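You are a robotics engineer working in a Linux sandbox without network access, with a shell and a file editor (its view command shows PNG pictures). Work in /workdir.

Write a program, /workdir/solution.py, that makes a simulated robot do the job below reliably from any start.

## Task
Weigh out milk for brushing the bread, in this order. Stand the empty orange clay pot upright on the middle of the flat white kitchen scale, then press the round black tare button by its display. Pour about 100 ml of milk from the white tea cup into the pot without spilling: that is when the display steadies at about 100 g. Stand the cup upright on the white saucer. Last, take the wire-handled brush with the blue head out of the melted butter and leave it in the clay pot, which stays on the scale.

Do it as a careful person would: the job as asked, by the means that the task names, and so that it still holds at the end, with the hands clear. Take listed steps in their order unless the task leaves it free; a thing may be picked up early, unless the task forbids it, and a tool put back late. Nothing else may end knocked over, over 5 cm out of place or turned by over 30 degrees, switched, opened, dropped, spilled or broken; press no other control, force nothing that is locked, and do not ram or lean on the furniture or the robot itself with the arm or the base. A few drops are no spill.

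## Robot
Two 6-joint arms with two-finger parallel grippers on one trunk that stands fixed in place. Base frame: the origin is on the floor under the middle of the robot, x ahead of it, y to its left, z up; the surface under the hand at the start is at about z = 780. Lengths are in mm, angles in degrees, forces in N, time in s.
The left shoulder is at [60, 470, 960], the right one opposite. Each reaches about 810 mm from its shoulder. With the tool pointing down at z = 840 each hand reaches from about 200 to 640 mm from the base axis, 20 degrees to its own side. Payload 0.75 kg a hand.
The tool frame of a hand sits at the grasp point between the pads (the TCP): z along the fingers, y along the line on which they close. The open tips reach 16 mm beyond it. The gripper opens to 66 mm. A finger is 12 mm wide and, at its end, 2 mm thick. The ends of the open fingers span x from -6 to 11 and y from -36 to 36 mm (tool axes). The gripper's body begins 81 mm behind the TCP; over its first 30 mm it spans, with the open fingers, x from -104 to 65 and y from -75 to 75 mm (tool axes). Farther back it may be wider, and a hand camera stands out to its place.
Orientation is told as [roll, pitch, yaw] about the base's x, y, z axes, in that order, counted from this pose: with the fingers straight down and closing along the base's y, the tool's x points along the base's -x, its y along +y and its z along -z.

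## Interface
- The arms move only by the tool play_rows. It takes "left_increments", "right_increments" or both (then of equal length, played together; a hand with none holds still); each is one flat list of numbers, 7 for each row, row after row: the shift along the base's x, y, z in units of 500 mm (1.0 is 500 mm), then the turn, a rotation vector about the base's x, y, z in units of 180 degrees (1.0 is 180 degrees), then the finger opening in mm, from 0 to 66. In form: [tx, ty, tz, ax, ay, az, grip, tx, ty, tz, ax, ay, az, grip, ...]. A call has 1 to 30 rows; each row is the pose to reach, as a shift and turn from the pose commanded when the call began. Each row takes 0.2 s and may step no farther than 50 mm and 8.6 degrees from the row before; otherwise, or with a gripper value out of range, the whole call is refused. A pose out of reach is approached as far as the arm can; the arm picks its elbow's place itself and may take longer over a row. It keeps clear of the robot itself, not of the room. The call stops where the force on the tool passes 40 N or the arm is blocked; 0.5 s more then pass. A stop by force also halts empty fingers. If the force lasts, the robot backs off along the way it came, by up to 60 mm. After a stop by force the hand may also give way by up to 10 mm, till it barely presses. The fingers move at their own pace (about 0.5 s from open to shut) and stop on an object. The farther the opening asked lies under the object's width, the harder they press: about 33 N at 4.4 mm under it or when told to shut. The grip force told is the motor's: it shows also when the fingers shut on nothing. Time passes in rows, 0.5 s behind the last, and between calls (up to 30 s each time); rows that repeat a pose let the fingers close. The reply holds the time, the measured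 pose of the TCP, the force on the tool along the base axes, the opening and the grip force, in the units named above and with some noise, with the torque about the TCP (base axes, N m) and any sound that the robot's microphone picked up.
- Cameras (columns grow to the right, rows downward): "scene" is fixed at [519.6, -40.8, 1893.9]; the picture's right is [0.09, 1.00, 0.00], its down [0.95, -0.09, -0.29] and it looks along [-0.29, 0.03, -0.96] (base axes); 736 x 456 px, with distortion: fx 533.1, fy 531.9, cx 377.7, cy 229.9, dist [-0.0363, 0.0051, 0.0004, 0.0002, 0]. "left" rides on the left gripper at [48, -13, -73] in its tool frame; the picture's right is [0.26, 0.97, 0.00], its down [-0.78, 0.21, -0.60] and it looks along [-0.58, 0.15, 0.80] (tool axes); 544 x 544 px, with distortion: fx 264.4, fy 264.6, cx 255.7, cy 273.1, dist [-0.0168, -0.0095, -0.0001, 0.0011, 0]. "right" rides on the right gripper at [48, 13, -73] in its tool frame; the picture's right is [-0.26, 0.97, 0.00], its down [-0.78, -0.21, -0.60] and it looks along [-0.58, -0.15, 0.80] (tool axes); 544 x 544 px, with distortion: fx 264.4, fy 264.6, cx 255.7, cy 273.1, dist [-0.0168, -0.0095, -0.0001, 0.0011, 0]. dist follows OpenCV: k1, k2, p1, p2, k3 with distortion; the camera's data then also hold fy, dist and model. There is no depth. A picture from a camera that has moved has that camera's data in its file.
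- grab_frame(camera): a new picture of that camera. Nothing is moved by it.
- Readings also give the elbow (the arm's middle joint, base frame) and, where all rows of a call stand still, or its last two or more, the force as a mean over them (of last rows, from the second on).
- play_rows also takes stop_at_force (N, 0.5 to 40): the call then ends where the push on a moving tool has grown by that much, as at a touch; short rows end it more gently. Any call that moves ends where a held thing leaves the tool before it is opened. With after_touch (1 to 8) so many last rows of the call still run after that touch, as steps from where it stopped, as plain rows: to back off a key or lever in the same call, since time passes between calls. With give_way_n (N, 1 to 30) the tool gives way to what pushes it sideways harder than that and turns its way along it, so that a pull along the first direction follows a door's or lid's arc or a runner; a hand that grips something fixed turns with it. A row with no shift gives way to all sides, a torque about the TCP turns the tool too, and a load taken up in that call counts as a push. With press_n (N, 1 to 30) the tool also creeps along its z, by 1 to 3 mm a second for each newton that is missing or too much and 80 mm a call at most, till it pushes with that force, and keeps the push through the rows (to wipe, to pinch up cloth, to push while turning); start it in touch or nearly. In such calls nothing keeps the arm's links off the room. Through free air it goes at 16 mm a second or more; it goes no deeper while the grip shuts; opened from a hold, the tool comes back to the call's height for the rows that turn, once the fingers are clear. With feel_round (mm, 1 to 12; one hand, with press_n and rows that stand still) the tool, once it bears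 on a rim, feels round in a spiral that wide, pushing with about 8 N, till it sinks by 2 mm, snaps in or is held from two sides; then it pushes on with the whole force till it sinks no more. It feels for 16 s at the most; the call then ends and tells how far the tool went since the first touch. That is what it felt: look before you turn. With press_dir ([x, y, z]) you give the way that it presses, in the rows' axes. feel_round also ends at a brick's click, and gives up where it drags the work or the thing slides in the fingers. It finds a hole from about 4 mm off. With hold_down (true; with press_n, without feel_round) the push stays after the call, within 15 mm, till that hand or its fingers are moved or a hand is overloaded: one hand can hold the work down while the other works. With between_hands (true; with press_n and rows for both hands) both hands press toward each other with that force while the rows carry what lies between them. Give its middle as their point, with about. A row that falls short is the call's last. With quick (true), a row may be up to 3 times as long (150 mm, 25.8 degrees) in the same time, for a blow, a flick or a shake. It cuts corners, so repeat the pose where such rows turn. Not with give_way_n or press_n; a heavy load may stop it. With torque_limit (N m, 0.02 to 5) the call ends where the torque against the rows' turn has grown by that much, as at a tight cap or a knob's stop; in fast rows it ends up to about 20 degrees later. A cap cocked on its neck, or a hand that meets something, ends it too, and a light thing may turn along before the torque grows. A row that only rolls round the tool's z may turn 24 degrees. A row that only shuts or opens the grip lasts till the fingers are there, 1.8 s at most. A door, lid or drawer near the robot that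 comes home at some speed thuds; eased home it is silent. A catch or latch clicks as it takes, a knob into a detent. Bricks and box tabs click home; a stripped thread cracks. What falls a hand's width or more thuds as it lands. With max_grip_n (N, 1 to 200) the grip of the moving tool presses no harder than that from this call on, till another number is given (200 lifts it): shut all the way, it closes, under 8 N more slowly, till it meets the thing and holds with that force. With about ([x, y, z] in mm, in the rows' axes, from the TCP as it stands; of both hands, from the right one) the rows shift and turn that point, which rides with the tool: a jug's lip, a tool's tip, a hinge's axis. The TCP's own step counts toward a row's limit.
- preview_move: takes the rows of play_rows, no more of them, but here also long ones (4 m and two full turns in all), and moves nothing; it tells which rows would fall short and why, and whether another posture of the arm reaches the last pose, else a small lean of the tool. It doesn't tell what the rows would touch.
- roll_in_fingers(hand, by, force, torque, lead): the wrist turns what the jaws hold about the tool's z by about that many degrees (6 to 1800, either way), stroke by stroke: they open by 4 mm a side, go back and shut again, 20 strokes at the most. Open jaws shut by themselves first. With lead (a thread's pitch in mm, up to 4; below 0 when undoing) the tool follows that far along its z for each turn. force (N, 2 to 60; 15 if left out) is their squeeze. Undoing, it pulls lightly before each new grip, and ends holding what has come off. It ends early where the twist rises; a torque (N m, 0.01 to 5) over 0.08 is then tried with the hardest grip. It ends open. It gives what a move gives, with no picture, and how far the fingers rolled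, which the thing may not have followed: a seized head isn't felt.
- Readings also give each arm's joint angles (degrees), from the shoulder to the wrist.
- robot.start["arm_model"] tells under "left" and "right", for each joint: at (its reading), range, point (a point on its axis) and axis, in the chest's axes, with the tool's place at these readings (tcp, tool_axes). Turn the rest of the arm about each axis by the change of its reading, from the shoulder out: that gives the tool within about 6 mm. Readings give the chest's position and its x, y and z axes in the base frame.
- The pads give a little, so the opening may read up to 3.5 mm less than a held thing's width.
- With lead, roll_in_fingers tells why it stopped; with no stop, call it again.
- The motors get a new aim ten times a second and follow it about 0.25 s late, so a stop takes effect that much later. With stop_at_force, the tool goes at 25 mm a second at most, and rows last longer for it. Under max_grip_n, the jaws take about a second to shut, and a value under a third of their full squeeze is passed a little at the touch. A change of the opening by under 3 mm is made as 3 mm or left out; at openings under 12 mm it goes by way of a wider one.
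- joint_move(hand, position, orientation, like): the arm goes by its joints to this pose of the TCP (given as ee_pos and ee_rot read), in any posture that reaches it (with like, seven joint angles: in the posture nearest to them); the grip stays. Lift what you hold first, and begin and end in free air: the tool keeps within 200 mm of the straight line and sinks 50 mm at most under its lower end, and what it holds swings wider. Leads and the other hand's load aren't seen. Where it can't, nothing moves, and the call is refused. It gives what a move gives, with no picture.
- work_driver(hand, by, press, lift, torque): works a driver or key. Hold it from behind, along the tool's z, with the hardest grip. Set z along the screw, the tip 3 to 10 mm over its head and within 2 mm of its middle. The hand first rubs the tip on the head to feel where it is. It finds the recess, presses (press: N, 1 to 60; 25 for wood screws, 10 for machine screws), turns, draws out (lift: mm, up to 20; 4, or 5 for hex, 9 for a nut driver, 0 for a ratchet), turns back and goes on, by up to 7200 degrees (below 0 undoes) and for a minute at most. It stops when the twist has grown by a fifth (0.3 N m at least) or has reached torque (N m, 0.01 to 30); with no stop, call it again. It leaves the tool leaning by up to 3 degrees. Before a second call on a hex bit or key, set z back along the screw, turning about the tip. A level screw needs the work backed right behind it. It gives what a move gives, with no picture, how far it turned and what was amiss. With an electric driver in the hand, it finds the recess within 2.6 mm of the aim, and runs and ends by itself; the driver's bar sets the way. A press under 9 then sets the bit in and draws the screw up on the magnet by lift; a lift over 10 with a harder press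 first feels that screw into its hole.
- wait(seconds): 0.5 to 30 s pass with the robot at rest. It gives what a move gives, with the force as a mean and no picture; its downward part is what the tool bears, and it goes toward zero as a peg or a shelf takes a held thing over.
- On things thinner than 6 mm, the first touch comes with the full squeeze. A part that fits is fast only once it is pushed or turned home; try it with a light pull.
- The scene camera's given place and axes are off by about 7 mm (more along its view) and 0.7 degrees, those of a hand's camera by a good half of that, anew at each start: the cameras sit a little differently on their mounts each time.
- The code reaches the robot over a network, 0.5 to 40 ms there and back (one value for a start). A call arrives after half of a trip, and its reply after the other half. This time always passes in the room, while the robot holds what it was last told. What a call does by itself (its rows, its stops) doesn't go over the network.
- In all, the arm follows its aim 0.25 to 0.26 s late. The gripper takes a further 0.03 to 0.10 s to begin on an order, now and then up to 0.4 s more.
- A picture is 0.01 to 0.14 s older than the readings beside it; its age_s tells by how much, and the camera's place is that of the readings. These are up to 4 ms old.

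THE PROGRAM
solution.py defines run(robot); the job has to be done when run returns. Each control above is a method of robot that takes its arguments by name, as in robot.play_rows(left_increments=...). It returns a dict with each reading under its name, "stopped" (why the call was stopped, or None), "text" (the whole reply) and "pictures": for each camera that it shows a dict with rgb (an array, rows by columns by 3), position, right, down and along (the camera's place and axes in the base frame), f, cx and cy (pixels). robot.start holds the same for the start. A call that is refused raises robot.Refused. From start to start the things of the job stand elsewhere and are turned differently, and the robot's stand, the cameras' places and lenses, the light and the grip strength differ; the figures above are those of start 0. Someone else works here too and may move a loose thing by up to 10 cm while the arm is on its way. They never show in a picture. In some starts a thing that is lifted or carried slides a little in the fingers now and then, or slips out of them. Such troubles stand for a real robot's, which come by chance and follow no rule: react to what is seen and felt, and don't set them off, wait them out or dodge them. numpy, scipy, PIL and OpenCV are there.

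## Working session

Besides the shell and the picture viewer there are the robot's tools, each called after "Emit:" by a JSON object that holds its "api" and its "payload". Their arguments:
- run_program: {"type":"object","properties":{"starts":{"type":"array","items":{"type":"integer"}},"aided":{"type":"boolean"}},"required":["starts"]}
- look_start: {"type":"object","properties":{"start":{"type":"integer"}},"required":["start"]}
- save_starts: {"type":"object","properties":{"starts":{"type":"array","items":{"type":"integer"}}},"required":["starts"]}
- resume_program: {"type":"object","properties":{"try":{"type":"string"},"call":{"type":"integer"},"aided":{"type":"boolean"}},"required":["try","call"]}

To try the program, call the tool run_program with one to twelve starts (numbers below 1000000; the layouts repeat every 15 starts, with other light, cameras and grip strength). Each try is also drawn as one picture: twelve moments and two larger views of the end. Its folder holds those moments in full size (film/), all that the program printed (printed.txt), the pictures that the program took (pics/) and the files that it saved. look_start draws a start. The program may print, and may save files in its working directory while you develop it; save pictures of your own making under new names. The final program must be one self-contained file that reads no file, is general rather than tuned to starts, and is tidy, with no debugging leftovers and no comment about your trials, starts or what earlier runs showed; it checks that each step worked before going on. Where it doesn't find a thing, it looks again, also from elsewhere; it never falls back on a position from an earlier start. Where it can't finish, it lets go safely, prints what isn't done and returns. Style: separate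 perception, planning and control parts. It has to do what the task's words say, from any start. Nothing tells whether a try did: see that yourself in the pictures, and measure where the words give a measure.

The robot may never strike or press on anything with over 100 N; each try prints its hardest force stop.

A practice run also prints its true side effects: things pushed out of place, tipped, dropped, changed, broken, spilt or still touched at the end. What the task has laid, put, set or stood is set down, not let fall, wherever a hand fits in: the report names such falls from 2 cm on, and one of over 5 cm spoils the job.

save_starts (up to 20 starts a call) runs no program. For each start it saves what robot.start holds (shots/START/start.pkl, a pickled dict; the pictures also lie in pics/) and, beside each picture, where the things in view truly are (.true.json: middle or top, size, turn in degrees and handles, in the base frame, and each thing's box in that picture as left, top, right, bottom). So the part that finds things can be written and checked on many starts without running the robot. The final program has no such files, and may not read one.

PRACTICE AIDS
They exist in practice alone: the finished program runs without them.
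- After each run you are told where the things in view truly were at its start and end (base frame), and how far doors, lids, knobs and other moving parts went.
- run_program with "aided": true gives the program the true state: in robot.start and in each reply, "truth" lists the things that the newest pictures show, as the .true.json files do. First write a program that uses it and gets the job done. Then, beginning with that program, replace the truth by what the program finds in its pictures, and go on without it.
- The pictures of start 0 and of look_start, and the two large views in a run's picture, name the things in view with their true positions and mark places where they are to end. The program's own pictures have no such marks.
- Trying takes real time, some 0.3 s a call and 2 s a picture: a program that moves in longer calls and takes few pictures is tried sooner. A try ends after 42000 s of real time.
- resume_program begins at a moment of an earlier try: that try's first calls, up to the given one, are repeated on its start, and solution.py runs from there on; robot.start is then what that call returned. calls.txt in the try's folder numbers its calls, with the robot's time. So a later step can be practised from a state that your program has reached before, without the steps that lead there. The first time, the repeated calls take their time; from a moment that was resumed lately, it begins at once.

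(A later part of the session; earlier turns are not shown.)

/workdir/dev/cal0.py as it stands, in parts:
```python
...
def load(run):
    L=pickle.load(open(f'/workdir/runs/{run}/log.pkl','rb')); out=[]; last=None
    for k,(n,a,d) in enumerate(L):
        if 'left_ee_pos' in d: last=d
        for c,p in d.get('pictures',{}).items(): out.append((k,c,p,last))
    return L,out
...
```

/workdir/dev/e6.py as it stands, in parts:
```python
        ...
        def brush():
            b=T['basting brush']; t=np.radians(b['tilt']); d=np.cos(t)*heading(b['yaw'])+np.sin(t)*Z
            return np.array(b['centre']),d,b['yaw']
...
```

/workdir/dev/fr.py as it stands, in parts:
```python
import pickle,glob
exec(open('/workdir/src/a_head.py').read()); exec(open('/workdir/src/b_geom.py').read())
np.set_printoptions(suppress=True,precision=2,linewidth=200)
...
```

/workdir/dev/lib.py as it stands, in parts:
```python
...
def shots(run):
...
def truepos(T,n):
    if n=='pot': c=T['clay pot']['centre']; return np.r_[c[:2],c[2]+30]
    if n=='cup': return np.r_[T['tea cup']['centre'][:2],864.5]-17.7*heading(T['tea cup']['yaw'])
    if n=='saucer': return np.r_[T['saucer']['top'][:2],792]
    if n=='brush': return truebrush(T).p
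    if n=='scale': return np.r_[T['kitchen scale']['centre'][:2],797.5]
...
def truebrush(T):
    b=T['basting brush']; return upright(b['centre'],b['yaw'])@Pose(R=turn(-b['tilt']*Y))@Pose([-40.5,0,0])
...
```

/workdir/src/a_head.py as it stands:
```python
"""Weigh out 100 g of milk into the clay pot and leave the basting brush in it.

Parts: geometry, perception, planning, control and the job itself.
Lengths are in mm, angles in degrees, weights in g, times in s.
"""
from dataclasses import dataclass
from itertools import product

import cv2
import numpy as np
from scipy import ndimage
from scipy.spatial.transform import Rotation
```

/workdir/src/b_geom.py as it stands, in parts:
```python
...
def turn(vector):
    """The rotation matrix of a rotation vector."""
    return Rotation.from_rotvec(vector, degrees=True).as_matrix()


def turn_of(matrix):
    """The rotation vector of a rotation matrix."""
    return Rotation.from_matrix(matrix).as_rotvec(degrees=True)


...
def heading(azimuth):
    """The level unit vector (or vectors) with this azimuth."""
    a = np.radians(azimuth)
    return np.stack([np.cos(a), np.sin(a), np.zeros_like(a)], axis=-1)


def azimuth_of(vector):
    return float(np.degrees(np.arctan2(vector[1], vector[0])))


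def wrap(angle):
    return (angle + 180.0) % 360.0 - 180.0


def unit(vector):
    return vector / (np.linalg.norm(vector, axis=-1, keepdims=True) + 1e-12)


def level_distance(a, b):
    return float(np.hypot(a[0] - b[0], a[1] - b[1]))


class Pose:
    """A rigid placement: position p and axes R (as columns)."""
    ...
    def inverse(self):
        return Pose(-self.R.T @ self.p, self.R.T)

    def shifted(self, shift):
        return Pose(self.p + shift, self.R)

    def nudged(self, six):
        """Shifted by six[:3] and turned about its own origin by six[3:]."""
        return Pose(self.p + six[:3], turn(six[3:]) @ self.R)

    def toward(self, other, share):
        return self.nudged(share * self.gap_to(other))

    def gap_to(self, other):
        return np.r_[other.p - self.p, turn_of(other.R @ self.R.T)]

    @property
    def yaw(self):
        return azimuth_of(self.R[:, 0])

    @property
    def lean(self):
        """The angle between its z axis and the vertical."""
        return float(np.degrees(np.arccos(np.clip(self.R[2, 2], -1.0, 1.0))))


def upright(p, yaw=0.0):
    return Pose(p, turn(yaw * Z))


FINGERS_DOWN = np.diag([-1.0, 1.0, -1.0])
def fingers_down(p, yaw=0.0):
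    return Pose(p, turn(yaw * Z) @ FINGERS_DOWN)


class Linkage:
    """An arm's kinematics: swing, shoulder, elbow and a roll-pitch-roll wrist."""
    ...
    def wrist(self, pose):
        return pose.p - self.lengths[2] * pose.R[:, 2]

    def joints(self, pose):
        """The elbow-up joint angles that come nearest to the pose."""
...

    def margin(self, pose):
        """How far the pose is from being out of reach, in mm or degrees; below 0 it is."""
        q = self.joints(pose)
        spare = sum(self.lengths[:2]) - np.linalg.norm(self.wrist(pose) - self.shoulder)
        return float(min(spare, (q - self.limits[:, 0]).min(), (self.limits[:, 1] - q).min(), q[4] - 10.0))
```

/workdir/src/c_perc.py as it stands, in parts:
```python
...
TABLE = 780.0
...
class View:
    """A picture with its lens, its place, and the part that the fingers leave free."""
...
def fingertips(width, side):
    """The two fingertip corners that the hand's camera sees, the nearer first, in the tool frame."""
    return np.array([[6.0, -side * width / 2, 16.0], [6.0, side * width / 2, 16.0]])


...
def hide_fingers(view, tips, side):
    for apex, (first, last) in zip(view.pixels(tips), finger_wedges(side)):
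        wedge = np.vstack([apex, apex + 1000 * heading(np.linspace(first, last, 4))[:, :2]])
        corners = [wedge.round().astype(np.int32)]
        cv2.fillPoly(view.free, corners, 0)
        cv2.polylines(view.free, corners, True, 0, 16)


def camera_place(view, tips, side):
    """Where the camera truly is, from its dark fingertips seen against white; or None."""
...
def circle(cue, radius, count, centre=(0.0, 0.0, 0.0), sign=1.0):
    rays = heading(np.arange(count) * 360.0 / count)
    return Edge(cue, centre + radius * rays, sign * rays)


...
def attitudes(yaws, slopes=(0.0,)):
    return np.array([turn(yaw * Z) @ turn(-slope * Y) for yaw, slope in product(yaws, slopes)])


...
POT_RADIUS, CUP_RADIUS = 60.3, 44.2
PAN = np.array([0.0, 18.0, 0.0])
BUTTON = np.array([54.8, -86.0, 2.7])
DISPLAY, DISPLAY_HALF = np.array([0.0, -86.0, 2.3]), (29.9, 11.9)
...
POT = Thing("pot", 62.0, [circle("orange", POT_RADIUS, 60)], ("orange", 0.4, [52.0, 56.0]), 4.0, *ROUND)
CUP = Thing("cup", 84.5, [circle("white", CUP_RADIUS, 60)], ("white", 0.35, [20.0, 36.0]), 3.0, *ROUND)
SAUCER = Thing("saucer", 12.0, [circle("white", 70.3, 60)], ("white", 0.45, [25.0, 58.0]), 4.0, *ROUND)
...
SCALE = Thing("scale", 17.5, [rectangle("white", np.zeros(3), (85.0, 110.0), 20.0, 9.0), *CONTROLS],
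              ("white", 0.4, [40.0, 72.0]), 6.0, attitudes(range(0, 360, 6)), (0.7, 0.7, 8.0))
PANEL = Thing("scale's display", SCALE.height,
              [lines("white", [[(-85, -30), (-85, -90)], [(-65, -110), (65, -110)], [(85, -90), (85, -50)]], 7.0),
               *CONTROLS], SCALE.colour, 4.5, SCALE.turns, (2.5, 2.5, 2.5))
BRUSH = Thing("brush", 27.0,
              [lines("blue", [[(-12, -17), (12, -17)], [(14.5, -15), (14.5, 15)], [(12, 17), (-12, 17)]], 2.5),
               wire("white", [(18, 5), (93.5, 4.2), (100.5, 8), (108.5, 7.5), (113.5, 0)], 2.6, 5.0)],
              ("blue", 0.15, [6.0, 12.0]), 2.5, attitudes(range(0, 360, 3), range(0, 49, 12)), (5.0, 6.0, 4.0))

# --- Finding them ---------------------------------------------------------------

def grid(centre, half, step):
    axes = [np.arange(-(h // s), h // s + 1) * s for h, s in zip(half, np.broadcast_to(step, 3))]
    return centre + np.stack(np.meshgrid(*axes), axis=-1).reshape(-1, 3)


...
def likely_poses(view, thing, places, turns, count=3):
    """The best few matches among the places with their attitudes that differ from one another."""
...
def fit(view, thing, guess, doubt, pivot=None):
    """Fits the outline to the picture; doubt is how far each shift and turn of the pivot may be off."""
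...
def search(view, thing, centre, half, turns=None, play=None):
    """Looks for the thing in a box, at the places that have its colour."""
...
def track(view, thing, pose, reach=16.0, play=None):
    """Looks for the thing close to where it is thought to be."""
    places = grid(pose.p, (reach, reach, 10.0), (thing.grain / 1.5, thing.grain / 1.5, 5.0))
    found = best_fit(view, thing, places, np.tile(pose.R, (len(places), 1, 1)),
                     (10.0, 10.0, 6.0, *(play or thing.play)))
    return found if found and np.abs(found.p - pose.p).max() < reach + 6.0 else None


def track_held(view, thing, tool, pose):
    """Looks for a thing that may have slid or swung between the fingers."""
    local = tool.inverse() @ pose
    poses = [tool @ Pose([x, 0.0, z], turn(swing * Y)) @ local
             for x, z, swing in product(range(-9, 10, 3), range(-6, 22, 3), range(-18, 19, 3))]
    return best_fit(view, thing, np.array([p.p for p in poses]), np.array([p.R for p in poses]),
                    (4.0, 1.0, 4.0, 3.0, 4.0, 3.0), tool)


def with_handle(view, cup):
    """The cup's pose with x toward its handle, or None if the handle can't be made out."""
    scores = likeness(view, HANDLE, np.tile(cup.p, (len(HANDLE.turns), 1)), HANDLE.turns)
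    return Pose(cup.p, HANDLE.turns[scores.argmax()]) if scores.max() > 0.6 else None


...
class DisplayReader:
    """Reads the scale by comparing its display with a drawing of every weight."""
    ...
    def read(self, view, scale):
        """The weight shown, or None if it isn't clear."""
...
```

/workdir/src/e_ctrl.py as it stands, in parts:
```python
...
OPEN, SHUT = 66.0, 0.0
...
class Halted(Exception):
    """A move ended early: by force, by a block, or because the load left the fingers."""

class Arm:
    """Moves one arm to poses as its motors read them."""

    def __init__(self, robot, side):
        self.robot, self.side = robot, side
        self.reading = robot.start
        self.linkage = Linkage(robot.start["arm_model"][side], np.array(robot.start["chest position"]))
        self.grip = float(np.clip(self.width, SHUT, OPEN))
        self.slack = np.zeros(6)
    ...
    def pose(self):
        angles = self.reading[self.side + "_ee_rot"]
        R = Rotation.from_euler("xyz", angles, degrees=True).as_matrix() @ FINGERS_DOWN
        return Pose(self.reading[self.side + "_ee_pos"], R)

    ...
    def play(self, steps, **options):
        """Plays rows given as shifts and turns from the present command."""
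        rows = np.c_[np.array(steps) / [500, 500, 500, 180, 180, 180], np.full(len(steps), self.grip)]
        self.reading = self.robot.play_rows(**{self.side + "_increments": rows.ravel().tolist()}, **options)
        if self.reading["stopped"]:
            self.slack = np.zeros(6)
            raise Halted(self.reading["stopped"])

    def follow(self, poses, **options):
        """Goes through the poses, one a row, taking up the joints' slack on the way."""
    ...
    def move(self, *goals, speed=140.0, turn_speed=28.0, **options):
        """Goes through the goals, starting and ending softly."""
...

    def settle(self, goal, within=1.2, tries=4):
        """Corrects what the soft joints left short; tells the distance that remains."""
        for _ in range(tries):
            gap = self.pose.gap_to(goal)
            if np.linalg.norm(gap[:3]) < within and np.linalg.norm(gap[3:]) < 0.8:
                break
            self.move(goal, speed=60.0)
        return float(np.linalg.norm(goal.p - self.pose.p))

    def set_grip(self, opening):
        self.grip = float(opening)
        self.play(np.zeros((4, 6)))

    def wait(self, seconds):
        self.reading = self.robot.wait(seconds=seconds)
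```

View /workdir/view/a.png

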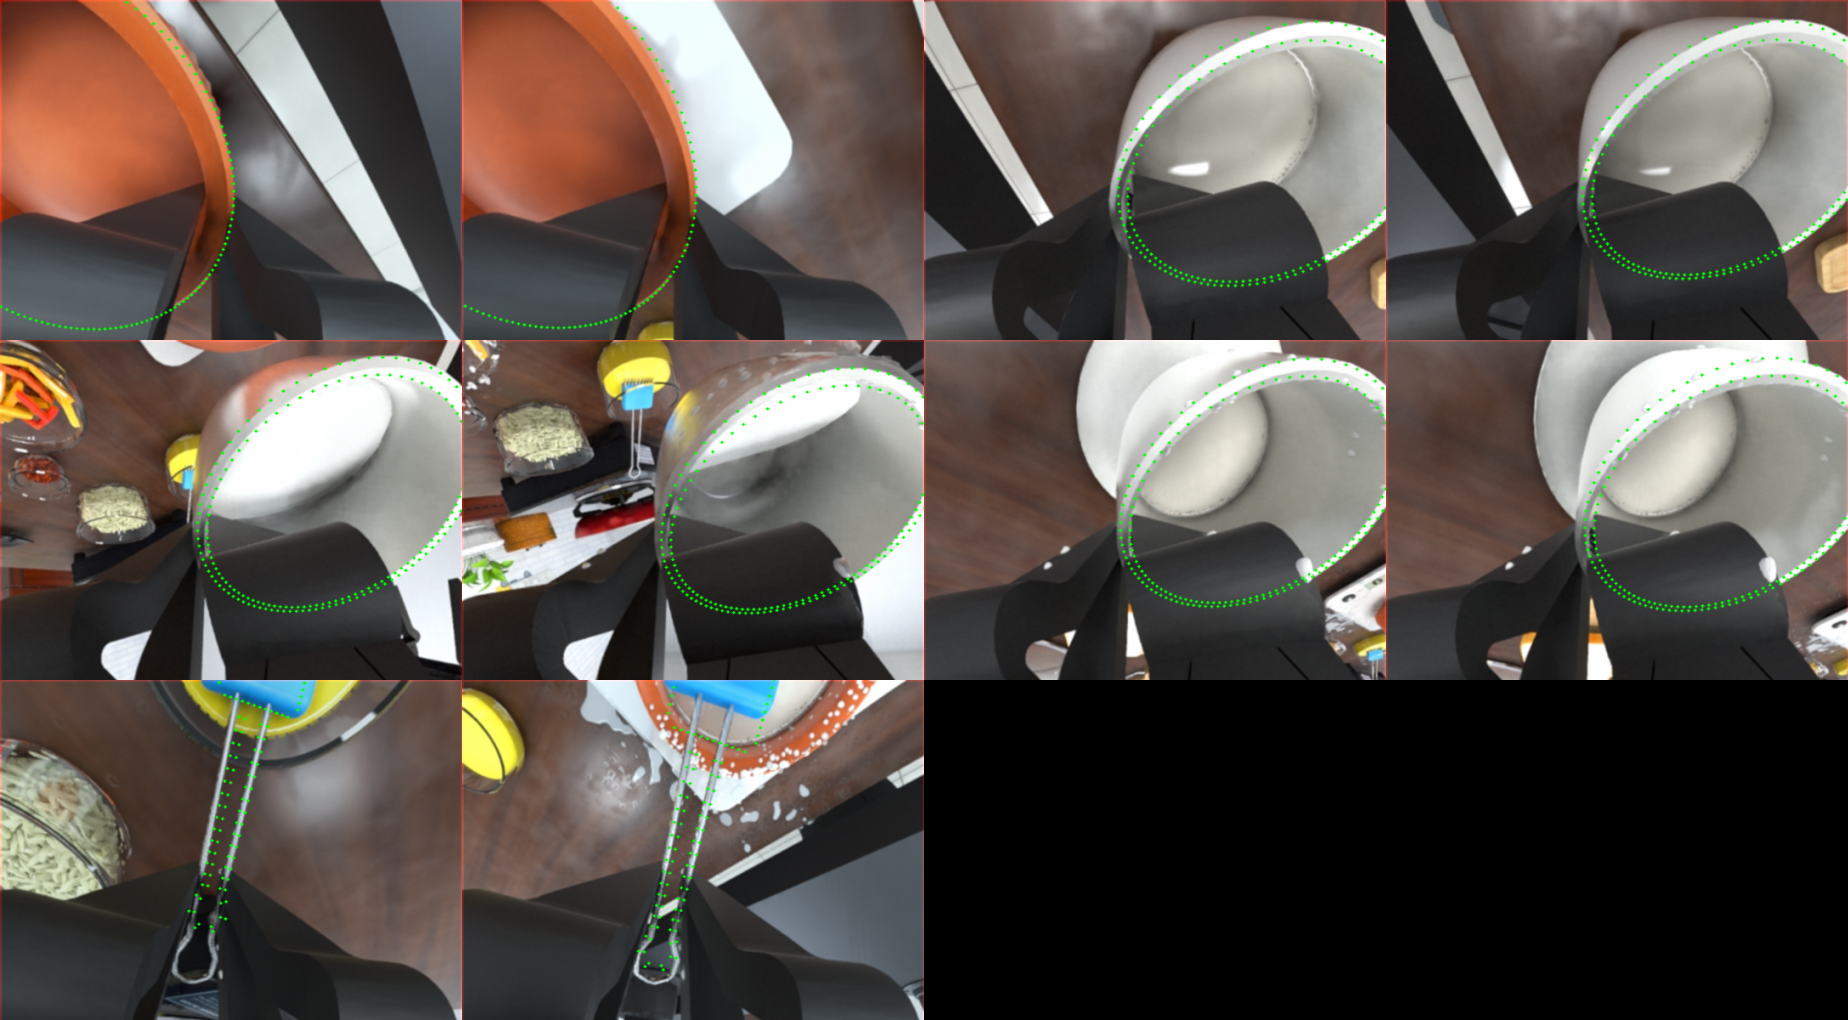

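```bash
cd /workdir; python - <<'E'
s=open('src/b_geom.py').read()
a=s.index('    def margin(self, pose):')
s=s[:a]+'''    def margin(self, pose):
        """How far the arm is from a full stretch and from its joints' ends; it should be above 0."""
        q = self.joints(pose)
        spare = sum(self.lengths[:2]) - np.linalg.norm(self.wrist(pose) - self.shoulder)
        ends = np.minimum(q - self.limits[:, 0], self.limits[:, 1] - q).min()
        return float(min((spare - 25.0) / 2, ends - 8.0, q[4] - 12.0))
'''
open('src/b_geom.py','w').write(s)
s=open('src/c_perc.py').read()
a=s.index('def track_held'); b=s.index('def with_handle')
s=s[:a]+'''def track_held(view, thing, tool, pose):
    """Looks for a thing that may have slid or swung between the fingers, which hide most of it."""
    local, thing = tool.inverse() @ pose, CLOSE_UPS[thing.name]
    poses = [tool @ Pose([x, 0.0, z], turn(swing * Y)) @ local
             for x, z, swing in product(range(-9, 10, 3), range(-6, 22, 3), range(-18, 19, 3))]
    likely = likely_poses(view, thing, np.array([p.p for p in poses]), np.array([p.R for p in poses]), 5)
    best = max((fit(view, thing, guess, (4.0, 1.5, 4.0, 3.0, 4.0, 3.0), tool) for guess in likely),
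               key=lambda one: one.match * one.visible)
    return best.pose if best.match * best.visible > 0.15 else None


'''+s[b:]
s=s.replace('''

# --- Finding them ---''','''CLOSE_UPS = {
    "pot": replace(POT, edges=[circle("orange", POT_RADIUS, 150)], grain=2.0),
    "cup": replace(CUP, edges=[circle("white", 43.4, 90), circle("white", 40.4, 90, sign=-1.0)], grain=1.5),
    "brush": replace(BRUSH, grain=1.5),
}


# --- Finding them ---''')
open('src/c_perc.py','w').write(s)
s=open('src/a_head.py').read().replace('import dataclass','import dataclass, replace'); open('src/a_head.py','w').write(s)
E
cat > src/d_plan.py <<'E'


# =============================================================================
# Planning
# =============================================================================

TARGET = 100.0
STAND_EDGE = 185.0          # the robot's own stand reaches this far ahead
GAPE = 44.0                 # how far the fingers open to take a thing
LIP = np.array([43.0, 0.0, 0.0])
POT_DEPTH, BRUSH_TIP = 53.0, np.array([-33.5, 0.0, 0.0])
SAFE_TILT, FULL_TILT = 36.0, 88.0

# The tool's pose in the frame of the thing that it holds. The cup's x points to where it pours.
POT_HOLD = fingers_down([0.0, 56.0, -15.0])
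CUP_HOLD = Pose([0.0, 41.0, -16.0], turn(10.0 * Y) @ np.diag([1.0, -1.0, -1.0]))
BRUSH_HOLD = np.array([80.0, 0.0, 0.0])


class Unable(Exception):
    """The job can't go on."""


def choose(hand, options, poses_of, what):
    """Of the (cost, option) pairs, the cheapest option whose tool poses are well within reach."""
    def merit(cost, option):
        poses = poses_of(option)
        off_stand = min(pose([0.0, s * GAPE / 2, 0.0])[0] - STAND_EDGE - 15.0 + 2 * max(pose.p[2] - 870.0, 0.0)
                        for pose in poses for s in (-1, 1))
        margin = min(off_stand, *map(hand.margin, poses))
        return min(margin, 12.0) - cost - 100.0 * (margin < -6.0)

    score, option = max(((merit(*pair), pair[1]) for pair in options), key=lambda item: item[0])
    if score < -100.0:
        raise Unable(f"{what} is out of reach")
    return option


def park_pose(side):
    """Out of the way, and out of the scene camera's view of the work."""
    return fingers_down([250.0, side * 560.0, 1020.0], side * 10.0)


def work_area(side):
    """The middle and the half size of the part of the table that an arm serves."""
    return np.array([390.0, side * 270.0, TABLE]), np.array([190.0, 370.0, 0.0])


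def aim_pose(hand, target, ray, distance, swing=0.0, slant=0.0):
    """The camera sees the target along the ray (tool axes); the tool leans out as far as reach needs."""
    azimuth = azimuth_of(target - hand.shoulder)
    turns = [turn(azimuth * Z) @ turn(-lean * Y) @ turn(hand.side * (15.0 + swing) * Z) @ FINGERS_DOWN
             for lean in np.arange(slant, 41.0, 5.0)]
    poses = [Pose(target - R @ (distance * unit(ray) + hand.camera.p), R) for R in turns]
    return max(poses, key=lambda pose: min(hand.margin(pose), 10.0))


def look_poses(hand, target, distance):
    """Poses from which the camera sees the target clear of the fingers, from different sides."""
    ray = np.array([-0.15, 0.04 * hand.side, 1.0])
    return [aim_pose(hand, target, ray, distance + more, swing, slant)
            for more, swing, slant in ((0.0, 0.0, 0.0), (20.0, -30.0, 20.0), (50.0, 30.0, 10.0))]


def fingertip_poses(hand, scale):
    """Poses from which the camera sees the fingertips against the white scale."""
    ray = fingertips(0.0, hand.side)[0] - hand.camera.p
    return [aim_pose(hand, scale(PAN / 2), ray, 175.0, swing) for swing in (0.0, -30.0, 30.0)]


def watch_way(scale):
    """The left hand's way to where it sees the display from under the pouring arm."""
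    z = unit(np.array([0.6, 0.1, -0.8]))
    y = unit(np.cross(z, [-0.7, -0.5, -0.6]))
    watch = Pose(scale(DISPLAY) + (-178.0, 5.0, 136.0), np.c_[np.cross(y, z), y, z]) @ Pose([-48.0, 13.0, 73.0])
    return [fingers_down(scale.p + (-100.0, 300.0, 200.0), -30.0), watch.shifted([-20.0, 120.0, 40.0]), watch]


def with_hover(tool):
    return [tool, tool.shifted(70.0 * Z)]


def pot_grasp(hand, pot):
    """The pot's pose and the hold on it: a pinch of its wall, on the side that brings the scale in reach."""
    best = azimuth_of(hand.shoulder - hand.scale.p) - 90.0
    options = [(0.05 * abs(off), upright(pot.p, best + off)) for off in range(-120, 121, 5)]
    return choose(hand, options, lambda pose: with_hover(pose @ POT_HOLD), "the pot"), POT_HOLD


def cup_grasp(hand, cup):
    """A pinch of the cup's wall that keeps the handle away from the fingers and from the lip."""
    options = [(0.05 * abs(off - 200), upright(cup.p, cup.yaw - off)) for off in range(150, 301, 5)]
    return choose(hand, options, lambda pose: with_hover(pose @ CUP_HOLD), "the cup"), CUP_HOLD


def brush_grasp(hand, brush):
    """A pinch across the wires from above, with the fingertips clear of the table."""
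    point = brush(BRUSH_HOLD)
    point[2] = max(point[2], TABLE + 16.0)
    options = [(0.4 * lean, fingers_down(point, brush.yaw) @ Pose(R=turn(-lean * Y))) for lean in range(0, 31, 5)]
    return brush, brush.inverse() @ choose(hand, options, with_hover, "the brush")


def standing_pose(hand, point):
    """The pose in which the held thing stands upright with its origin at the point."""
    options = [(0.04 * abs(off), upright(point, hand.load_pose.yaw + off)) for off in range(-180, 180, 5)]
    return choose(hand, options, lambda pose: with_hover(pose @ hand.hold), f"the {hand.load.name}'s place")


def resting_brush(hand, pot):
    """The pose in which the held brush has its tip on the pot's floor and its handle just over the rim."""
    def resting(yaw, slope, roll):
        tip = pot.p - (POT_DEPTH - 5.0) * Z - 20.0 * heading(yaw)
        return upright(tip, yaw) @ Pose(R=turn(roll * X) @ turn(-slope * Y)) @ Pose(-BRUSH_TIP)

    options = [(0.02 * abs(off) + 0.5 * (slope - 36) + 0.4 * abs(roll), resting(hand.load_pose.yaw + off, slope, roll))
               for off, slope, roll in product(range(-180, 180, 10), (36, 44), (-20, -10, 0, 10, 20))]
    return choose(hand, options, lambda pose: with_hover(pose @ hand.hold), "the pot")


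def level_way(hand, start, end):
    """The held thing's poses from start to end, turning about the vertical the way that the wrist allows."""
    def way(swing):
        level = Pose(end.p, turn(-swing * Z) @ end.R)
        return [start.toward(level, share).nudged(np.r_[0, 0, 0, 0, 0, share * swing])
                for share in np.linspace(0.0, 1.0, 3 + int(abs(swing) / 8))[1:]]

    swing = wrap(end.yaw - start.yaw)
    ways = [way(swing), way(swing - np.copysign(360.0, swing))]
    return max(ways, key=lambda poses: min(-3.0, *(hand.roll_margin(pose @ hand.hold) - 10.0 for pose in poses)))


class PourPath:
    """The cup's poses for a pour: its lip stays over the pot's middle, and its body clears the rim."""

    def __init__(self, pot, azimuth):
        self.pot, self.azimuth = pot, azimuth

    def tilted(self, tilt):
        angle = np.radians(tilt)
        height = 16.0 + min(85.0 * np.cos(angle), 47.0 / np.tan(angle)) + 1.5 * max(tilt - 58.0, 0.0)
        lip = self.pot.p + height * Z - 8.0 * heading(self.azimuth)
        return upright(lip, self.azimuth) @ Pose(R=turn(tilt * Y)) @ Pose(-LIP)

    def way_in(self):
        """From upright beside the pot to a tilt at which nothing runs out yet."""
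        ahead = heading(self.azimuth)
        return [upright(self.pot.p + 106.0 * Z + 100.0 * ahead, self.azimuth),
                self.tilted(30.0).shifted(60.0 * ahead), self.tilted(SAFE_TILT)]


def plan_pour(hand, pot):
    """Pours toward the shoulder, so that the tilt brings the wrist nearer."""
    best = azimuth_of(hand.shoulder - pot.p) + 18.0
    options = [(0.5 * abs(off), PourPath(pot, best + off)) for off in range(-15, 16, 3)]
    return choose(hand, options, lambda path: [pose @ hand.hold for pose in
                                               (*path.way_in(), path.tilted(60.0), path.tilted(75.0))], "the pot")
E
python - <<'E'
s=open('/workdir/src/e_ctrl.py').read()
a=s.index('class Arm:'); b=s.index('    @property\n    def pose')
s=s[:a]+'''class Lost(Exception):
    """The fingers no longer hold the thing."""


class Body:
    """The robot, with its newest readings."""

    def __init__(self, robot):
        self.robot, self.reading = robot, robot.start

    def call(self, name, **arguments):
        self.reading = getattr(self.robot, name)(**arguments)

    def picture(self, camera):
        return self.robot.grab_frame(camera=camera)["pictures"][camera]


class Arm:
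    """Moves one arm to poses as its motors read them."""

    def __init__(self, body, name):
        self.body, self.name = body, name
        self.linkage = Linkage(body.robot.start["arm_model"][name], np.array(body.reading["chest position"]))
        self.grip = float(np.clip(self.width, SHUT, OPEN))
        self.slack = np.zeros(6)

'''+s[b:]
s=s.replace('self.reading[self.side +','self.body.reading[self.name +')
s=s.replace('''        self.reading = self.robot.play_rows(**{self.side + "_increments": rows.ravel().tolist()}, **options)
        if self.reading["stopped"]:
            self.slack = np.zeros(6)
            raise Halted(self.reading["stopped"])''','''        self.body.call("play_rows", **{self.name + "_increments": rows.ravel().tolist()}, **options)
        if self.body.reading["stopped"]:
            self.slack = np.zeros(6)
            raise Halted(self.body.reading["stopped"])''')
a=s.index('    def settle(')
s=s[:a]+'''    def set_grip(self, opening):
        self.grip = float(opening)
        self.play(np.zeros((4, 6)))


class Hand:
    """An arm with its camera and its load, corrected by what it has measured of itself."""

    def __init__(self, body, name):
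        self.body, self.name, self.side = body, name, 1 if name == "left" else -1
        self.arm = Arm(body, name)
        self.shoulder = self.arm.linkage.shoulder
        self.camera = self.arm.pose.inverse() @ View(body.robot.start["pictures"][name]).pose
        self.bias, self.level = np.eye(3), 0.0      # how the tool is turned and raised against its reading
        self.scale = None                           # the scale's pose as this hand finds it
        self.load = self.hold = None                # the held thing, and the tool's pose in its frame

    @property
    def pose(self):
        return Pose(self.arm.pose.p + self.level * Z, self.bias @ self.arm.pose.R)

    @property
    def load_pose(self):
        return self.pose @ self.hold.inverse()

    @property
    def tips(self):
        return self.pose(fingertips(self.arm.width, self.side))

    def as_read(self, pose):
        return Pose(pose.p - self.level * Z, self.bias.T @ pose.R)

    def margin(self, pose):
        return self.arm.linkage.margin(self.as_read(pose))

    def roll_margin(self, pose):
        linkage = self.arm.linkage
        return linkage.limits[5, 1] - abs(linkage.joints(self.as_read(pose))[5])

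    def view(self, whole=False):
        """A new picture; the fingers are masked unless the whole of it is asked for."""
        view = View(self.body.picture(self.name))
        view.pose = self.pose @ self.camera
        if not whole:
            hide_fingers(view, self.tips, self.side)
        return view

    def feel_load(self):
        if self.load and self.arm.width < 1.0:
            name, self.load = self.load.name, None
            raise Lost(f"the {name} slipped out of the fingers")

    def go(self, *goals, speed=170.0, turn_speed=32.0):
        """Moves through free air. The joints' friction can pass for a push, so a stop is tried again."""
        goals = list(goals)
        for attempt in range(3):
            try:
                self.arm.move(*map(self.as_read, goals), speed=speed / (1 + attempt), turn_speed=turn_speed)
                return self.feel_load()
            except Halted:
                self.feel_load()
                goals = goals[np.argmin([np.linalg.norm(self.pose.gap_to(goal)) for goal in goals]):]
        raise Unable(f"the {self.name} arm is blocked")

    def settle(self, goal, speed=170.0):
        """Goes to the goal and corrects what the soft joints left short."""
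        self.go(goal, speed=speed)
        for _ in range(3):
            gap = self.pose.gap_to(goal)
            if np.linalg.norm(gap[:3]) > 1.5 or np.linalg.norm(gap[3:]) > 1.0:
                self.go(goal, speed=60.0)

    def touch(self, goal, force):
        """Creeps toward the goal and tells whether it met something on the way."""
        try:
            self.arm.move(self.as_read(goal), speed=15.0, stop_at_force=force)
        except Halted:
            return True
        return False

    def carry(self, *poses, speed=80.0, turn_speed=22.0):
        """Takes the held thing through these poses."""
        self.go(*(pose @ self.hold for pose in poses), speed=speed, turn_speed=turn_speed)

    def rise(self, height):
        """Goes straight up to this height, unless it is higher."""
        if self.pose.p[2] < height - 5.0:
            self.go(self.pose.shifted((height - self.pose.p[2]) * Z), speed=110.0)

    def release(self):
        self.load = None
        self.arm.set_grip(GAPE)
        self.rise(self.pose.p[2] + 75.0)
'''
open('/workdir/src/e_ctrl.py','w').write(s)
E
cat > src/f_job.py <<'E'


# =============================================================================
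# The job
# =============================================================================

TRIES = 5
TRAVEL_HEIGHT = TABLE + 170.0
LOOK_DISTANCE = {"scale": 310.0, "pot": 270.0, "cup": 250.0, "saucer": 290.0, "brush": 250.0}


class Job:
    def __init__(self, robot):
        self.body = Body(robot)
        self.left, self.right = Hand(self.body, "left"), Hand(self.body, "right")
        self.reader = DisplayReader()
        self.places = {}        # where each thing was last seen

    # --- Looking ------------------------------------------------------------------

    def park(self, hand):
        hand.rise(TRAVEL_HEIGHT)
        hand.go(park_pose(hand.side))

    def scan(self, view, hand, thing):
        """Where the scene camera has the thing, on this hand's side of the table; or None."""
        middle, half = work_area(hand.side)
        return search(view, thing, middle + thing.height * Z, half)

    def survey(self):
        """Finds the things roughly, and lets each hand measure itself against the scale."""
        self.park(self.right)
        self.park(self.left)
        for _ in range(TRIES):
            view = View(self.body.picture("scene"))
            scale = search(view, SCALE, np.array([390.0, 0.0, TABLE + SCALE.height]), (150.0, 200.0, 0.0))
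            if scale:
                break
        else:
            raise Unable("the scale isn't seen")
        for hand, thing in ((self.left, POT), (self.left, BRUSH), (self.right, CUP), (self.right, SAUCER)):
            found = self.scan(view, hand, thing)
            if found:
                self.places[thing.name] = found.p
        self.calibrate(self.right, scale)
        self.park(self.right)
        self.calibrate(self.left, scale)

    def calibrate(self, hand, scale):
        """The level scale shows how the tool is truly turned; the fingertips show where the camera sits."""
        turns = attitudes(scale.yaw + np.arange(-6, 7, 4))
        for pose in look_poses(hand, scale.p, LOOK_DISTANCE["scale"]):
            hand.go(pose)
            view = hand.view()
            seen = search(view, SCALE, scale.p, (66.0, 66.0, 30.0), turns, (5.0, 5.0, 8.0))
            if seen:
                break
        else:
            raise Unable(f"the {hand.name} hand doesn't see the scale")
        hand.bias = turn(scale.yaw * Z) @ seen.R.T
        tool, in_camera = hand.pose, view.pose.inverse() @ seen
        hand.arm.set_grip(GAPE)
        for pose in fingertip_poses(hand, tool @ hand.camera @ in_camera):
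            hand.go(pose)
            place = camera_place(hand.view(whole=True), hand.tips, hand.side)
            if place is not None:
                hand.camera = Pose(hand.pose.inverse()(place), hand.camera.R)
                break
        seen = tool @ hand.camera @ in_camera
        hand.level = TABLE + SCALE.height - seen.p[2]
        hand.scale = seen.shifted(hand.level * Z)

    def leads(self, hand, thing):
        """Where to look for a thing: where it was, where the scene camera has it, then all over."""
        if thing.name in self.places:
            yield self.places[thing.name], 0
        self.park(hand)
        found = self.scan(View(self.body.picture("scene")), hand, thing)
        if found:
            yield from ((found.p, k) for k in range(3))
        middle, half = work_area(hand.side)
        yield from ((place, 0) for place in grid(middle + thing.height * Z, (0.0, half[1], 0.0), 220.0))

    def look_at(self, hand, thing, place, side=0):
        """The thing's pose as seen from above the place, or None."""
        for _ in range(2):
            hand.rise(TRAVEL_HEIGHT)
            hand.go(look_poses(hand, place, LOOK_DISTANCE[thing.name])[side])
            view = hand.view()
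            found = search(view, thing, np.r_[place[:2], TABLE + thing.height + 5.0], (140.0, 140.0, 20.0))
            if not found or level_distance(found.p, place) < 50.0:
                break
            place = found.p
        return with_handle(view, found) if found and thing is CUP else found

    def locate(self, hand, thing):
        for place, side in self.leads(hand, thing):
            found = self.look_at(hand, thing, place, side)
            if found:
                self.places[thing.name] = found.p
                return found
        raise Unable(f"the {thing.name} isn't found")

    # --- Handling -------------------------------------------------------------------

    def pick(self, hand, thing, plan, pose=None):
        """Takes the thing, looking again on the way down, and lifts it a little."""
        for _ in range(TRIES):
            pose, hold = plan(hand, pose or self.locate(hand, thing))
            hand.arm.set_grip(GAPE)
            for height in (75.0, 40.0):
                hand.go((pose @ hold).shifted(height * Z))
                pose = track(hand.view(), thing, pose)
                if not pose:
                    break
            else:
                hand.settle(pose @ hold, speed=50.0)
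                hand.arm.set_grip(SHUT)
                if 1.5 < hand.arm.width < 15.0:
                    hand.load, hand.hold = thing, pose.inverse() @ hand.pose
                    self.check_load(hand)
                    hand.carry(hand.load_pose.shifted(18.0 * Z), speed=40.0)
                    return self.check_load(hand)
                hand.release()
            pose = None
        raise Unable(f"the {thing.name} can't be taken")

    def check_load(self, hand):
        """Measures how the thing now sits between the fingers."""
        pose = track_held(hand.view(whole=True), hand.load, hand.pose, hand.load_pose)

    def transfer(self, hand, goal, height):
        """Carries the held thing, with its origin at this height, to above the goal."""
        start, end = (Pose([*pose.p[:2], height], pose.R) for pose in (hand.load_pose, goal))
        hand.carry(start, speed=60.0)
        hand.carry(*level_way(hand, start, end))
        self.check_load(hand)

    def set_down(self, hand, goal):
        """Lowers the held thing till it stands, and lets go."""
        hand.settle(goal.shifted(22.0 * Z) @ hand.hold, speed=60.0)
        hand.carry(goal.shifted(14.0 * Z), speed=30.0)
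        hand.touch(goal.shifted(-15.0 * Z) @ hand.hold, 6.0)
        self.places[hand.load.name] = hand.load_pose.p
        hand.release()

    # --- The steps ------------------------------------------------------------------

    def stand_pot_on_scale(self):
        hand = self.left
        for _ in range(TRIES):
            pot, goal = self.locate(hand, POT), hand.scale(PAN) + POT.height * Z
            if level_distance(pot.p, goal) < 12.0:
                self.pot = hand.scale.inverse() @ pot
                return self.park(hand)
            try:
                self.pick(hand, POT, pot_grasp, pot)
                goal = standing_pose(hand, goal)
                self.transfer(hand, goal, goal.p[2] + 24.0)
                self.set_down(hand, goal)
            except Lost:
                hand.release()
        raise Unable("the pot doesn't get onto the scale")

    def tare(self):
        hand = self.right
        for _ in range(TRIES):
            options = [(0.05 * abs(yaw - 30), fingers_down(hand.scale(BUTTON) + 16.0 * Z, yaw)) for yaw in range(-30, 61, 10)]
            press = choose(hand, options, with_hover, "the tare button")
            hand.rise(TRAVEL_HEIGHT)
            hand.go(press.shifted([-25.0, 0.0, 100.0]))
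            panel = track(hand.view(), PANEL, hand.scale, 24.0)
            if not panel:
                continue
            press = Pose(panel(BUTTON) + 16.0 * Z, press.R)
            hand.arm.set_grip(SHUT)
            hand.settle(press.shifted(18.0 * Z), speed=80.0)
            hand.view()
            hand.go(press.shifted(8.0 * Z), speed=30.0)
            hand.touch(press.shifted(-12.0 * Z), 10.0)
            hand.rise(TRAVEL_HEIGHT)
            hand.arm.set_grip(GAPE)
            for pose in look_poses(hand, hand.scale(DISPLAY), 230.0)[::-1]:
                hand.go(pose)
                view = hand.view()
                panel = track(view, PANEL, hand.scale, 24.0)
                weight = panel and self.reader.read(view, panel)
                if weight is not None:
                    break
            if weight is not None and abs(weight) <= 1:
                self.locate(hand, POT)
                return
        raise Unable("the scale doesn't show 0 g")

    def read_weight(self):
        view = self.left.view()
        self.panel = fit(view, PANEL, self.panel, (3.0, 3.0, 3.0, 1.0, 1.0, 1.0)).pose
        return self.reader.read(view, self.panel)

    def pour_milk(self):
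        hand = self.right
        pot = upright(np.r_[self.places["pot"][:2], TABLE + SCALE.height + POT.height])
        self.pick(hand, CUP, cup_grasp)
        path = plan_pour(hand, pot)
        beside, *over = path.way_in()
        self.transfer(hand, beside, beside.p[2])
        hand.carry(*over, speed=50.0, turn_speed=10.0)
        self.check_load(hand)
        hand.settle(over[-1] @ hand.hold, speed=50.0)
        way = watch_way(self.left.scale)
        self.left.go(*way)
        self.panel = track(self.left.view(), PANEL, self.left.scale, 40.0)
        self.read_weight()
        tilt, weight = SAFE_TILT, 0

        def play(tilts):
            hand.arm.follow([hand.as_read(path.tilted(t) @ hand.hold) for t in tilts])

        while tilt < FULL_TILT - 6:
            step = (TARGET - weight - 8.0) / 5.0
            if step < 7.0:
                break
            play(np.linspace(tilt, tilt + 6.0, 5)[1:])
            tilt += 6.0
            weight = self.read_weight() or weight
        step = max(step, 0.0)
        play([*np.linspace(tilt, tilt + step, int(np.ceil(step / 1.5)) + 1)[1:], *np.arange(tilt + step - 4.0, SAFE_TILT, -4.0), SAFE_TILT])
        for _ in range(3):
            self.read_weight()
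            self.body.call("wait", seconds=1.0)
        self.left.go(*way[-2::-1])
        self.park(self.left)
        hand.carry(over[0], beside, speed=60.0, turn_speed=15.0)
        self.check_load(hand)

    def stand_cup_on_saucer(self):
        hand = self.right
        goal = standing_pose(hand, np.r_[self.places["saucer"][:2], TABLE + 4.0 + CUP.height])
        aside = goal.shifted(100.0 * Z) @ Pose([0.0, -110.0, 0.0])
        self.transfer(hand, aside, aside.p[2] - 20.0)
        saucer = search(hand.view(), SAUCER, np.r_[goal.p[:2], TABLE + SAUCER.height], (140.0, 140.0, 10.0))
        if saucer:
            goal = standing_pose(hand, np.r_[saucer.p[:2], goal.p[2]])
        self.transfer(hand, goal, goal.p[2] + 40.0)
        self.set_down(hand, goal)
        hand.view()
        for pose in look_poses(hand, goal.p, 250.0):
            hand.go(pose)
            hand.view()
        self.park(hand)

    def leave_brush_in_pot(self):
        hand = self.left
        pot = self.locate(hand, POT)
        self.pick(hand, BRUSH, brush_grasp)
        goal = resting_brush(hand, pot)
        self.transfer(hand, goal, goal.p[2] + 70.0)
        hand.settle(goal.shifted(15.0 * Z) @ hand.hold, speed=50.0)
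        hand.carry(goal, speed=30.0)
        self.check_load(hand)
        self.places["brush"] = hand.load_pose.p
        hand.release()
        hand.view()
        self.locate(hand, BRUSH)
        self.park(hand)


def run(robot):
    job = Job(robot)
    job.survey()
    job.stand_pot_on_scale()
    job.tare()
    job.pour_milk()
    job.stand_cup_on_saucer()
    job.leave_brush_in_pot()
E
cat > dev/tail.py <<'E'


# ---- development wrapper ----
import pickle, traceback, time as _time
np.set_printoptions(suppress=True,linewidth=200,formatter={'float':lambda v:'%.1f'%v})
_OUT=[]; _EV=[]; _G={}
def note(*a): _OUT.append('#%d t%.0f '%(len(_G['r'].log)-1,_G['r'].t)+' '.join(str(x) for x in a))
class Rec:
    def __init__(s,r):
        s.r=r; s.start=dict(r.start); s.Refused=r.Refused; s.log=[('start',{},r.start)]; s.truth={}; s.t=0; s.upd(r.start); _G['r']=s
    def upd(s,d):
        s.t=d.get('time_s',s.t)
        for t in d.get('truth',[]) or []:
            if t['name']=='saucer' and 'top' not in t: continue
            s.truth[t['name']]=t
    def __getattr__(s,n):
        def f(**k):
            d=getattr(s.r,n)(**k); s.log.append((n,k,d)); s.upd(d)
            for l in d['text'].split('\n'):
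                if not l.startswith(('left_','right_','time_s','chest','taken','left joints','right joints','stops so far')): note('TEXT',l[:150])
            return {a:b for a,b in d.items() if a!='truth'}
        return f
def _true(name):
    T=_G['r'].truth
    try:
        if name=='pot': c=T['clay pot']; return np.r_[c['centre'][:2],c['centre'][2]+30],c.get('tilt')
        if name=='cup':
            c=T['tea cup']; return np.r_[c['centre'][:2],c['centre'][2]+41.5]-17.7*heading(c['yaw']),c.get('tilt')
        if name=='saucer': return np.r_[T['saucer']['top'][:2],792],0
        if name.startswith('scale'): return np.r_[T['kitchen scale']['centre'][:2],797.5],0
        if name=='brush':
            b=T['basting brush']; return (upright(b['centre'],b['yaw'])@Pose(R=turn(-b.get('tilt',0)*Y))@Pose([-40.5,0,0])).p,b.get('tilt')
    except KeyError: pass
    return np.zeros(3),None
def _spy(name):
    f=globals()[name]
    def g(view,thing,*a,**k):
        t=_time.process_time(); r=f(view,thing,*a,**k); tp,tilt=_true(thing.name); extra=''
        if name=='track_held' and r: d=a[0].inverse(); extra='in hand %s'%((d@a[1]).gap_to(d@r))
        note(name,thing.name,'None' if r is None else 'err %s lean %.1f/%s'%(r.p-tp,r.lean,tilt),extra,'%.1fs'%(_time.process_time()-t))
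        _EV.append(dict(i=len(_G['r'].log)-1,f=name,thing=thing.name,cam=(view.pose.p,view.pose.R),res=r and (r.p,r.R),args=[(x.p,x.R) if isinstance(x,Pose) else x for x in a]))
        return r
    globals()[name]=g
for _n in('search','track','track_held'): _spy(_n)
def _after(cls,name,say):
    f=getattr(cls,name)
    def g(self,*a,**k):
        r=f(self,*a,**k); note(name,say(self,r,*a)); return r
    setattr(cls,name,g)
_after(DisplayReader,'read',lambda s,r,*a:'%s  cup tilt %s'%(r,_true('cup')[1]))
_after(Job,'calibrate',lambda s,r,h,*a:'%s bias %s level %.1f cam %s scale err %s'%(h.name,turn_of(h.bias),h.level,h.camera.p,h.scale.p-_true('scale')[0]))
_after(Hand,'touch',lambda s,r,g,*a:'%s above goal %.1f F %s'%(r,s.pose.p[2]-g.p[2],s.body.reading[s.name+'_force']))
_after(Arm,'set_grip',lambda s,r,o:'%s %s -> %s'%(s.name,o,s.width))
_view=Hand.view
def _v(self,*a,**k):
    v=_view(self,*a,**k); P=lambda x:x and (x.p,x.R)
    _EV.append(dict(i=len(_G['r'].log)-1,f='view',hand=self.name,cam=P(v.pose),tool=P(self.pose),width=self.arm.width,load=self.load and self.load.name,hold=P(self.hold),scale=P(self.scale)))
    if self.load: tp,tilt=_true(self.load.name); note('holding',self.load.name,'w',self.arm.width,'err',self.load_pose.p-tp,'lean %.1f/%s'%(self.load_pose.lean,tilt))
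    return v
Hand.view=_v
_choose=choose
def choose(hand,options,poses_of,what):
    o=_choose(hand,options,poses_of,what); note('choose',what,'margin %.0f'%min(map(hand.margin,poses_of(o))),'cost %.1f'%[c for c,x in options if x is o][0]); return o
_run=run
def run(robot):
    r=Rec(robot)
    try: _run(r)
    except BaseException: _OUT.append(traceback.format_exc()); print(traceback.format_exc()[-700:])
    finally:
        pickle.dump(r.log,open('log.pkl','wb')); pickle.dump(_EV,open('ev.pkl','wb')); open('dev.txt','w').write('\n'.join(_OUT)+'\n')
E
cat > dev/mk.sh <<'E'
#!/bin/bash
cd /workdir; cat src/[a-f]_*.py $1 > solution.py; python -c "import ast;ast.parse(open('solution.py').read())"
E
cd dev; cat > k1.py <<'E'
from lib import *
for f in('d_plan','e_ctrl'): exec(open(f'/workdir/src/{f}.py').read())
class Fake: pass
for s in range(15):
    rb=Fake(); rb.start=pickle.load(open(f'../shots/{s}/start.pkl','rb')); body=Body(rb); L=Hand(body,'left'); R=Hand(body,'right')
    import json; T={}
    for f in glob.glob(f'../shots/{s}/pics/*.true.json'):
        d=json.load(open(f)); d=d if isinstance(d,list) else d.get('things',d)
        for t in d: T.setdefault(t['name'],t)
    for r in glob.glob(f'../runs/01[01]_start{s}')+glob.glob(f'../runs/005_start{s}'): T.update(shots(r)[1]['T'])
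    sc=upright(truepos(T,'scale')); L.scale=R.scale=sc; m=lambda h,*p:'%3.0f'%min(map(h.margin,p)); line='%2d %s'%(s,sc.p[:2])
    if s==0: print(L.arm.linkage.lengths,L.camera.p)
    line+=' fing '+m(L,*fingertip_poses(L,sc))+m(R,*fingertip_poses(R,sc))+' watch'+m(L,*watch_way(sc))
    pot,H=pot_grasp(L,upright(truepos(T,'pot'))); L.load,L.hold=POT,H; cur=pot
    Hand.load_pose=property(lambda self:cur)
    g=standing_pose(L,sc(PAN)+62*Z); line+=' pot %s'%pot.p[:2]+m(L,pot@H)+m(L,g@H)+' dy%4.0f'%wrap(g.yaw-pot.yaw); pot=g
    cur,H=cup_grasp(R,upright(truepos(T,'cup'),T['tea cup']['yaw'])); R.load,R.hold=CUP,H; path=plan_pour(R,pot)
    w=level_way(R,cur.shifted(100*Z),path.way_in()[0])
    line+=' cup h%4.0f'%((T['tea cup']['yaw']-cur.yaw)%360)+m(R,cur@H)+' way%3d'%len(w)+m(R,*[p@H for p in w])+' pour %.0f'%path.azimuth+''.join(m(R,p@H) for p in[*path.way_in(),path.tilted(60),path.tilted(75),path.tilted(88)])
    cur=w[-1]; g=standing_pose(R,truepos(T,'saucer')+77*Z); line+=' sau'+m(R,g@H)+' dy%4.0f'%wrap(g.yaw-cur.yaw)
    cur,H=brush_grasp(L,truebrush(T)); L.load,L.hold=BRUSH,H; g=resting_brush(L,pot); w=level_way(L,cur.shifted(90*Z),g.shifted(70*Z))
    line+=' brush lean %2.0f'%(180-(cur@H).lean)+m(L,cur@H)+' y%4.0f l%3.0f'%(g.yaw,g.lean)+m(L,g@H)+m(L,*[p@H for p in w])
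    print(line)
E
python k1.py
```

```text
(np.float64(305.8520393915985), np.float64(300.00173332832594), np.float64(199.81025999682797)) [ 48.3 -12.8 -72.1]
 0 [360.0   0.0] fing  14 13 watch 19 pot [272.0 298.0] 23 28 dy   0 cup h 195 12 way 23 21 pour -104 39 26 23 18 17  9 sau 37 dy   0 brush lean  0 24 y  54 l 36 23 13
 1 [360.0   0.0] fing  14 13 watch 19 pot [261.0 225.0] 28 28 dy   0 cup h 175 16 way 24 24 pour -104 39 26 23 18 17  9 sau 29 dy   0 brush lean  0 24 y  54 l 36 23 13
 2 [360.0   0.0] fing  15 12 watch 19 pot [299.0 198.0] 31 28 dy   0 cup h 200 34 way  8 39 pour -104 39 26 23 18 17  9 sau 37 dy   0 brush lean  0 24 y  54 l 36 23 13
 3 [360.0 -50.0] fing  12 26 watch -6 pot [300.0 185.0] 31 20 dy   0 cup h 200 39 way 13 43 pour -106 47 23 19 21 13  7 sau 38 dy   0 brush lean  0 20 y  94 l 36 17 12Traceback (most recent call last):
  File "/workdir/dev/k1.py", line 10, in <module>
    for r in glob.glob(f'../runs/01[01]_start{s}')+glob.glob(f'../runs/005_start{s}'): T.update(shots(r)[1]['T'])
                                                                                                ~~~~~~~~^^^
IndexError: list index out of range
```

```bash
cd /workdir/dev; sed -i "s#for r in glob.glob(f'../runs/01\[01\]_start{s}')+glob.glob(f'../runs/005_start{s}')#for r in [x for x in SURVEY() if x.endswith(f't{s}')]+glob.glob(f'../runs/005_start{s}')#" k1.py; python k1.py
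```

```text
(np.float64(305.8520393915985), np.float64(300.00173332832594), np.float64(199.81025999682797)) [ 48.3 -12.8 -72.1]
 0 [360.0   0.0] fing  14 13 watch 19 pot [272.0 298.0] 23 28 dy   0 cup h 195 12 way 23 21 pour -104 39 26 23 18 17  9 sau 37 dy   0 brush lean  0 24 y  54 l 36 23 13
 1 [360.0   0.0] fing  14 13 watch 19 pot [261.0 225.0] 28 28 dy   0 cup h 175 16 way 24 24 pour -104 39 26 23 18 17  9 sau 29 dy   0 brush lean  0 24 y  54 l 36 23 13
 2 [360.0   0.0] fing  15 12 watch 19 pot [299.0 198.0] 31 28 dy   0 cup h 200 34 way  8 39 pour -104 39 26 23 18 17  9 sau 37 dy   0 brush lean  0 24 y  54 l 36 23 13
 3 [360.0 -50.0] fing  12 26 watch -6 pot [300.0 185.0] 31 20 dy   0 cup h 200 39 way 13 43 pour -106 47 23 19 21 13  7 sau 38 dy   0 brush lean  0 20 y  94 l 36 17 12
 4 [360.0   0.0] fing  14 13 watch 19 pot [344.0 230.0] 32 28 dy   0 cup h 200 33 way 14 39 pour -104 39 26 23 18 17  9 sau 29 dy   0 brush lean  0 24 y  54 l 36 23 13
 5 [360.0   0.0] fing  14 13 watch 18 pot [301.0 193.0] 31 28 dy   0 cup h 200 36 way 14 39 pour -104 39 26 23 18 17  9 sau 29 dy   0 brush lean  0 24 y  54 l 36 23 13
 6 [360.0 -50.0] fing  12 26 watch -6 pot [307.0 181.0] 32 20 dy   0 cup h 185 30 way 13 41 pour -106 47 23 19 21 13  7 sau 37 dy   0 brush lean  0 20 y  94 l 36 17 12
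 7 [360.0 -50.0] fing  12 26 watch -6 pot [276.0 179.0] 31 20 dy   0 cup h 200 26 way 12 44 pour -106 47 23 19 21 13  7 sau 37 dy   0 brush lean  0 20 y  94 l 36 17 12
 8 [410.0   0.0] fing  13 11 watch 14 pot [346.0 249.0] 31 23 dy   0 cup h 200 26 way 11 23 pour -108 28 29 17 16 20 12 sau 39 dy   0 brush lean 20 19 y  51 l 37 21 13
 9 [410.0 -50.0] fing  11 12 watch-10 pot [343.0 259.0] 30  9 dy   0 cup h 200 35 way 14 41 pour -111 41 25 22 19 16  9 sau 34 dy   0 brush lean 30 13 y  58 l 41 17 12
10 [360.0   0.0] fing  14 13 watch 18 pot [262.0 251.0] 27 28 dy   0 cup h 200 18 way 23 26 pour -104 39 26 23 18 17  9 sau 31 dy   0 brush lean  0 24 y  54 l 36 23 13
11 [360.0 -50.0] fing  12 26 watch -6 pot [340.0 267.0] 30 20 dy   0 cup h 200 34 way 15 47 pour -106 47 23 19 21 13  7 sau 37 dy   0 brush lean  0 20 y  94 l 36 17 12
12 [360.0 -50.0] fing  12 26 watch -6 pot [276.0 223.0] 28 20 dy   0 cup h 220 12 way 17 21 pour -106 47 23 19 21 13  7 sau 38 dy   0 brush lean  0 20 y  94 l 36 17 12
13 [360.0  50.0] fing  29 11 watch 30 pot [302.0 316.0] 26 35 dy   0 cup h 185 13 way 23 21 pour -104 23 29 12 12 18  9 sau 30 dy   0 brush lean  0 27 y  44 l 36 29 24
14 [360.0  50.0] fing  29 11 watch 30 pot [274.0 259.0] 27 35 dy   0 cup h 200 36 way  2 23 pour -104 23 29 12 12 18  9 sau 32 dy   0 brush lean  0 27 y  44 l 36 29 24
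```

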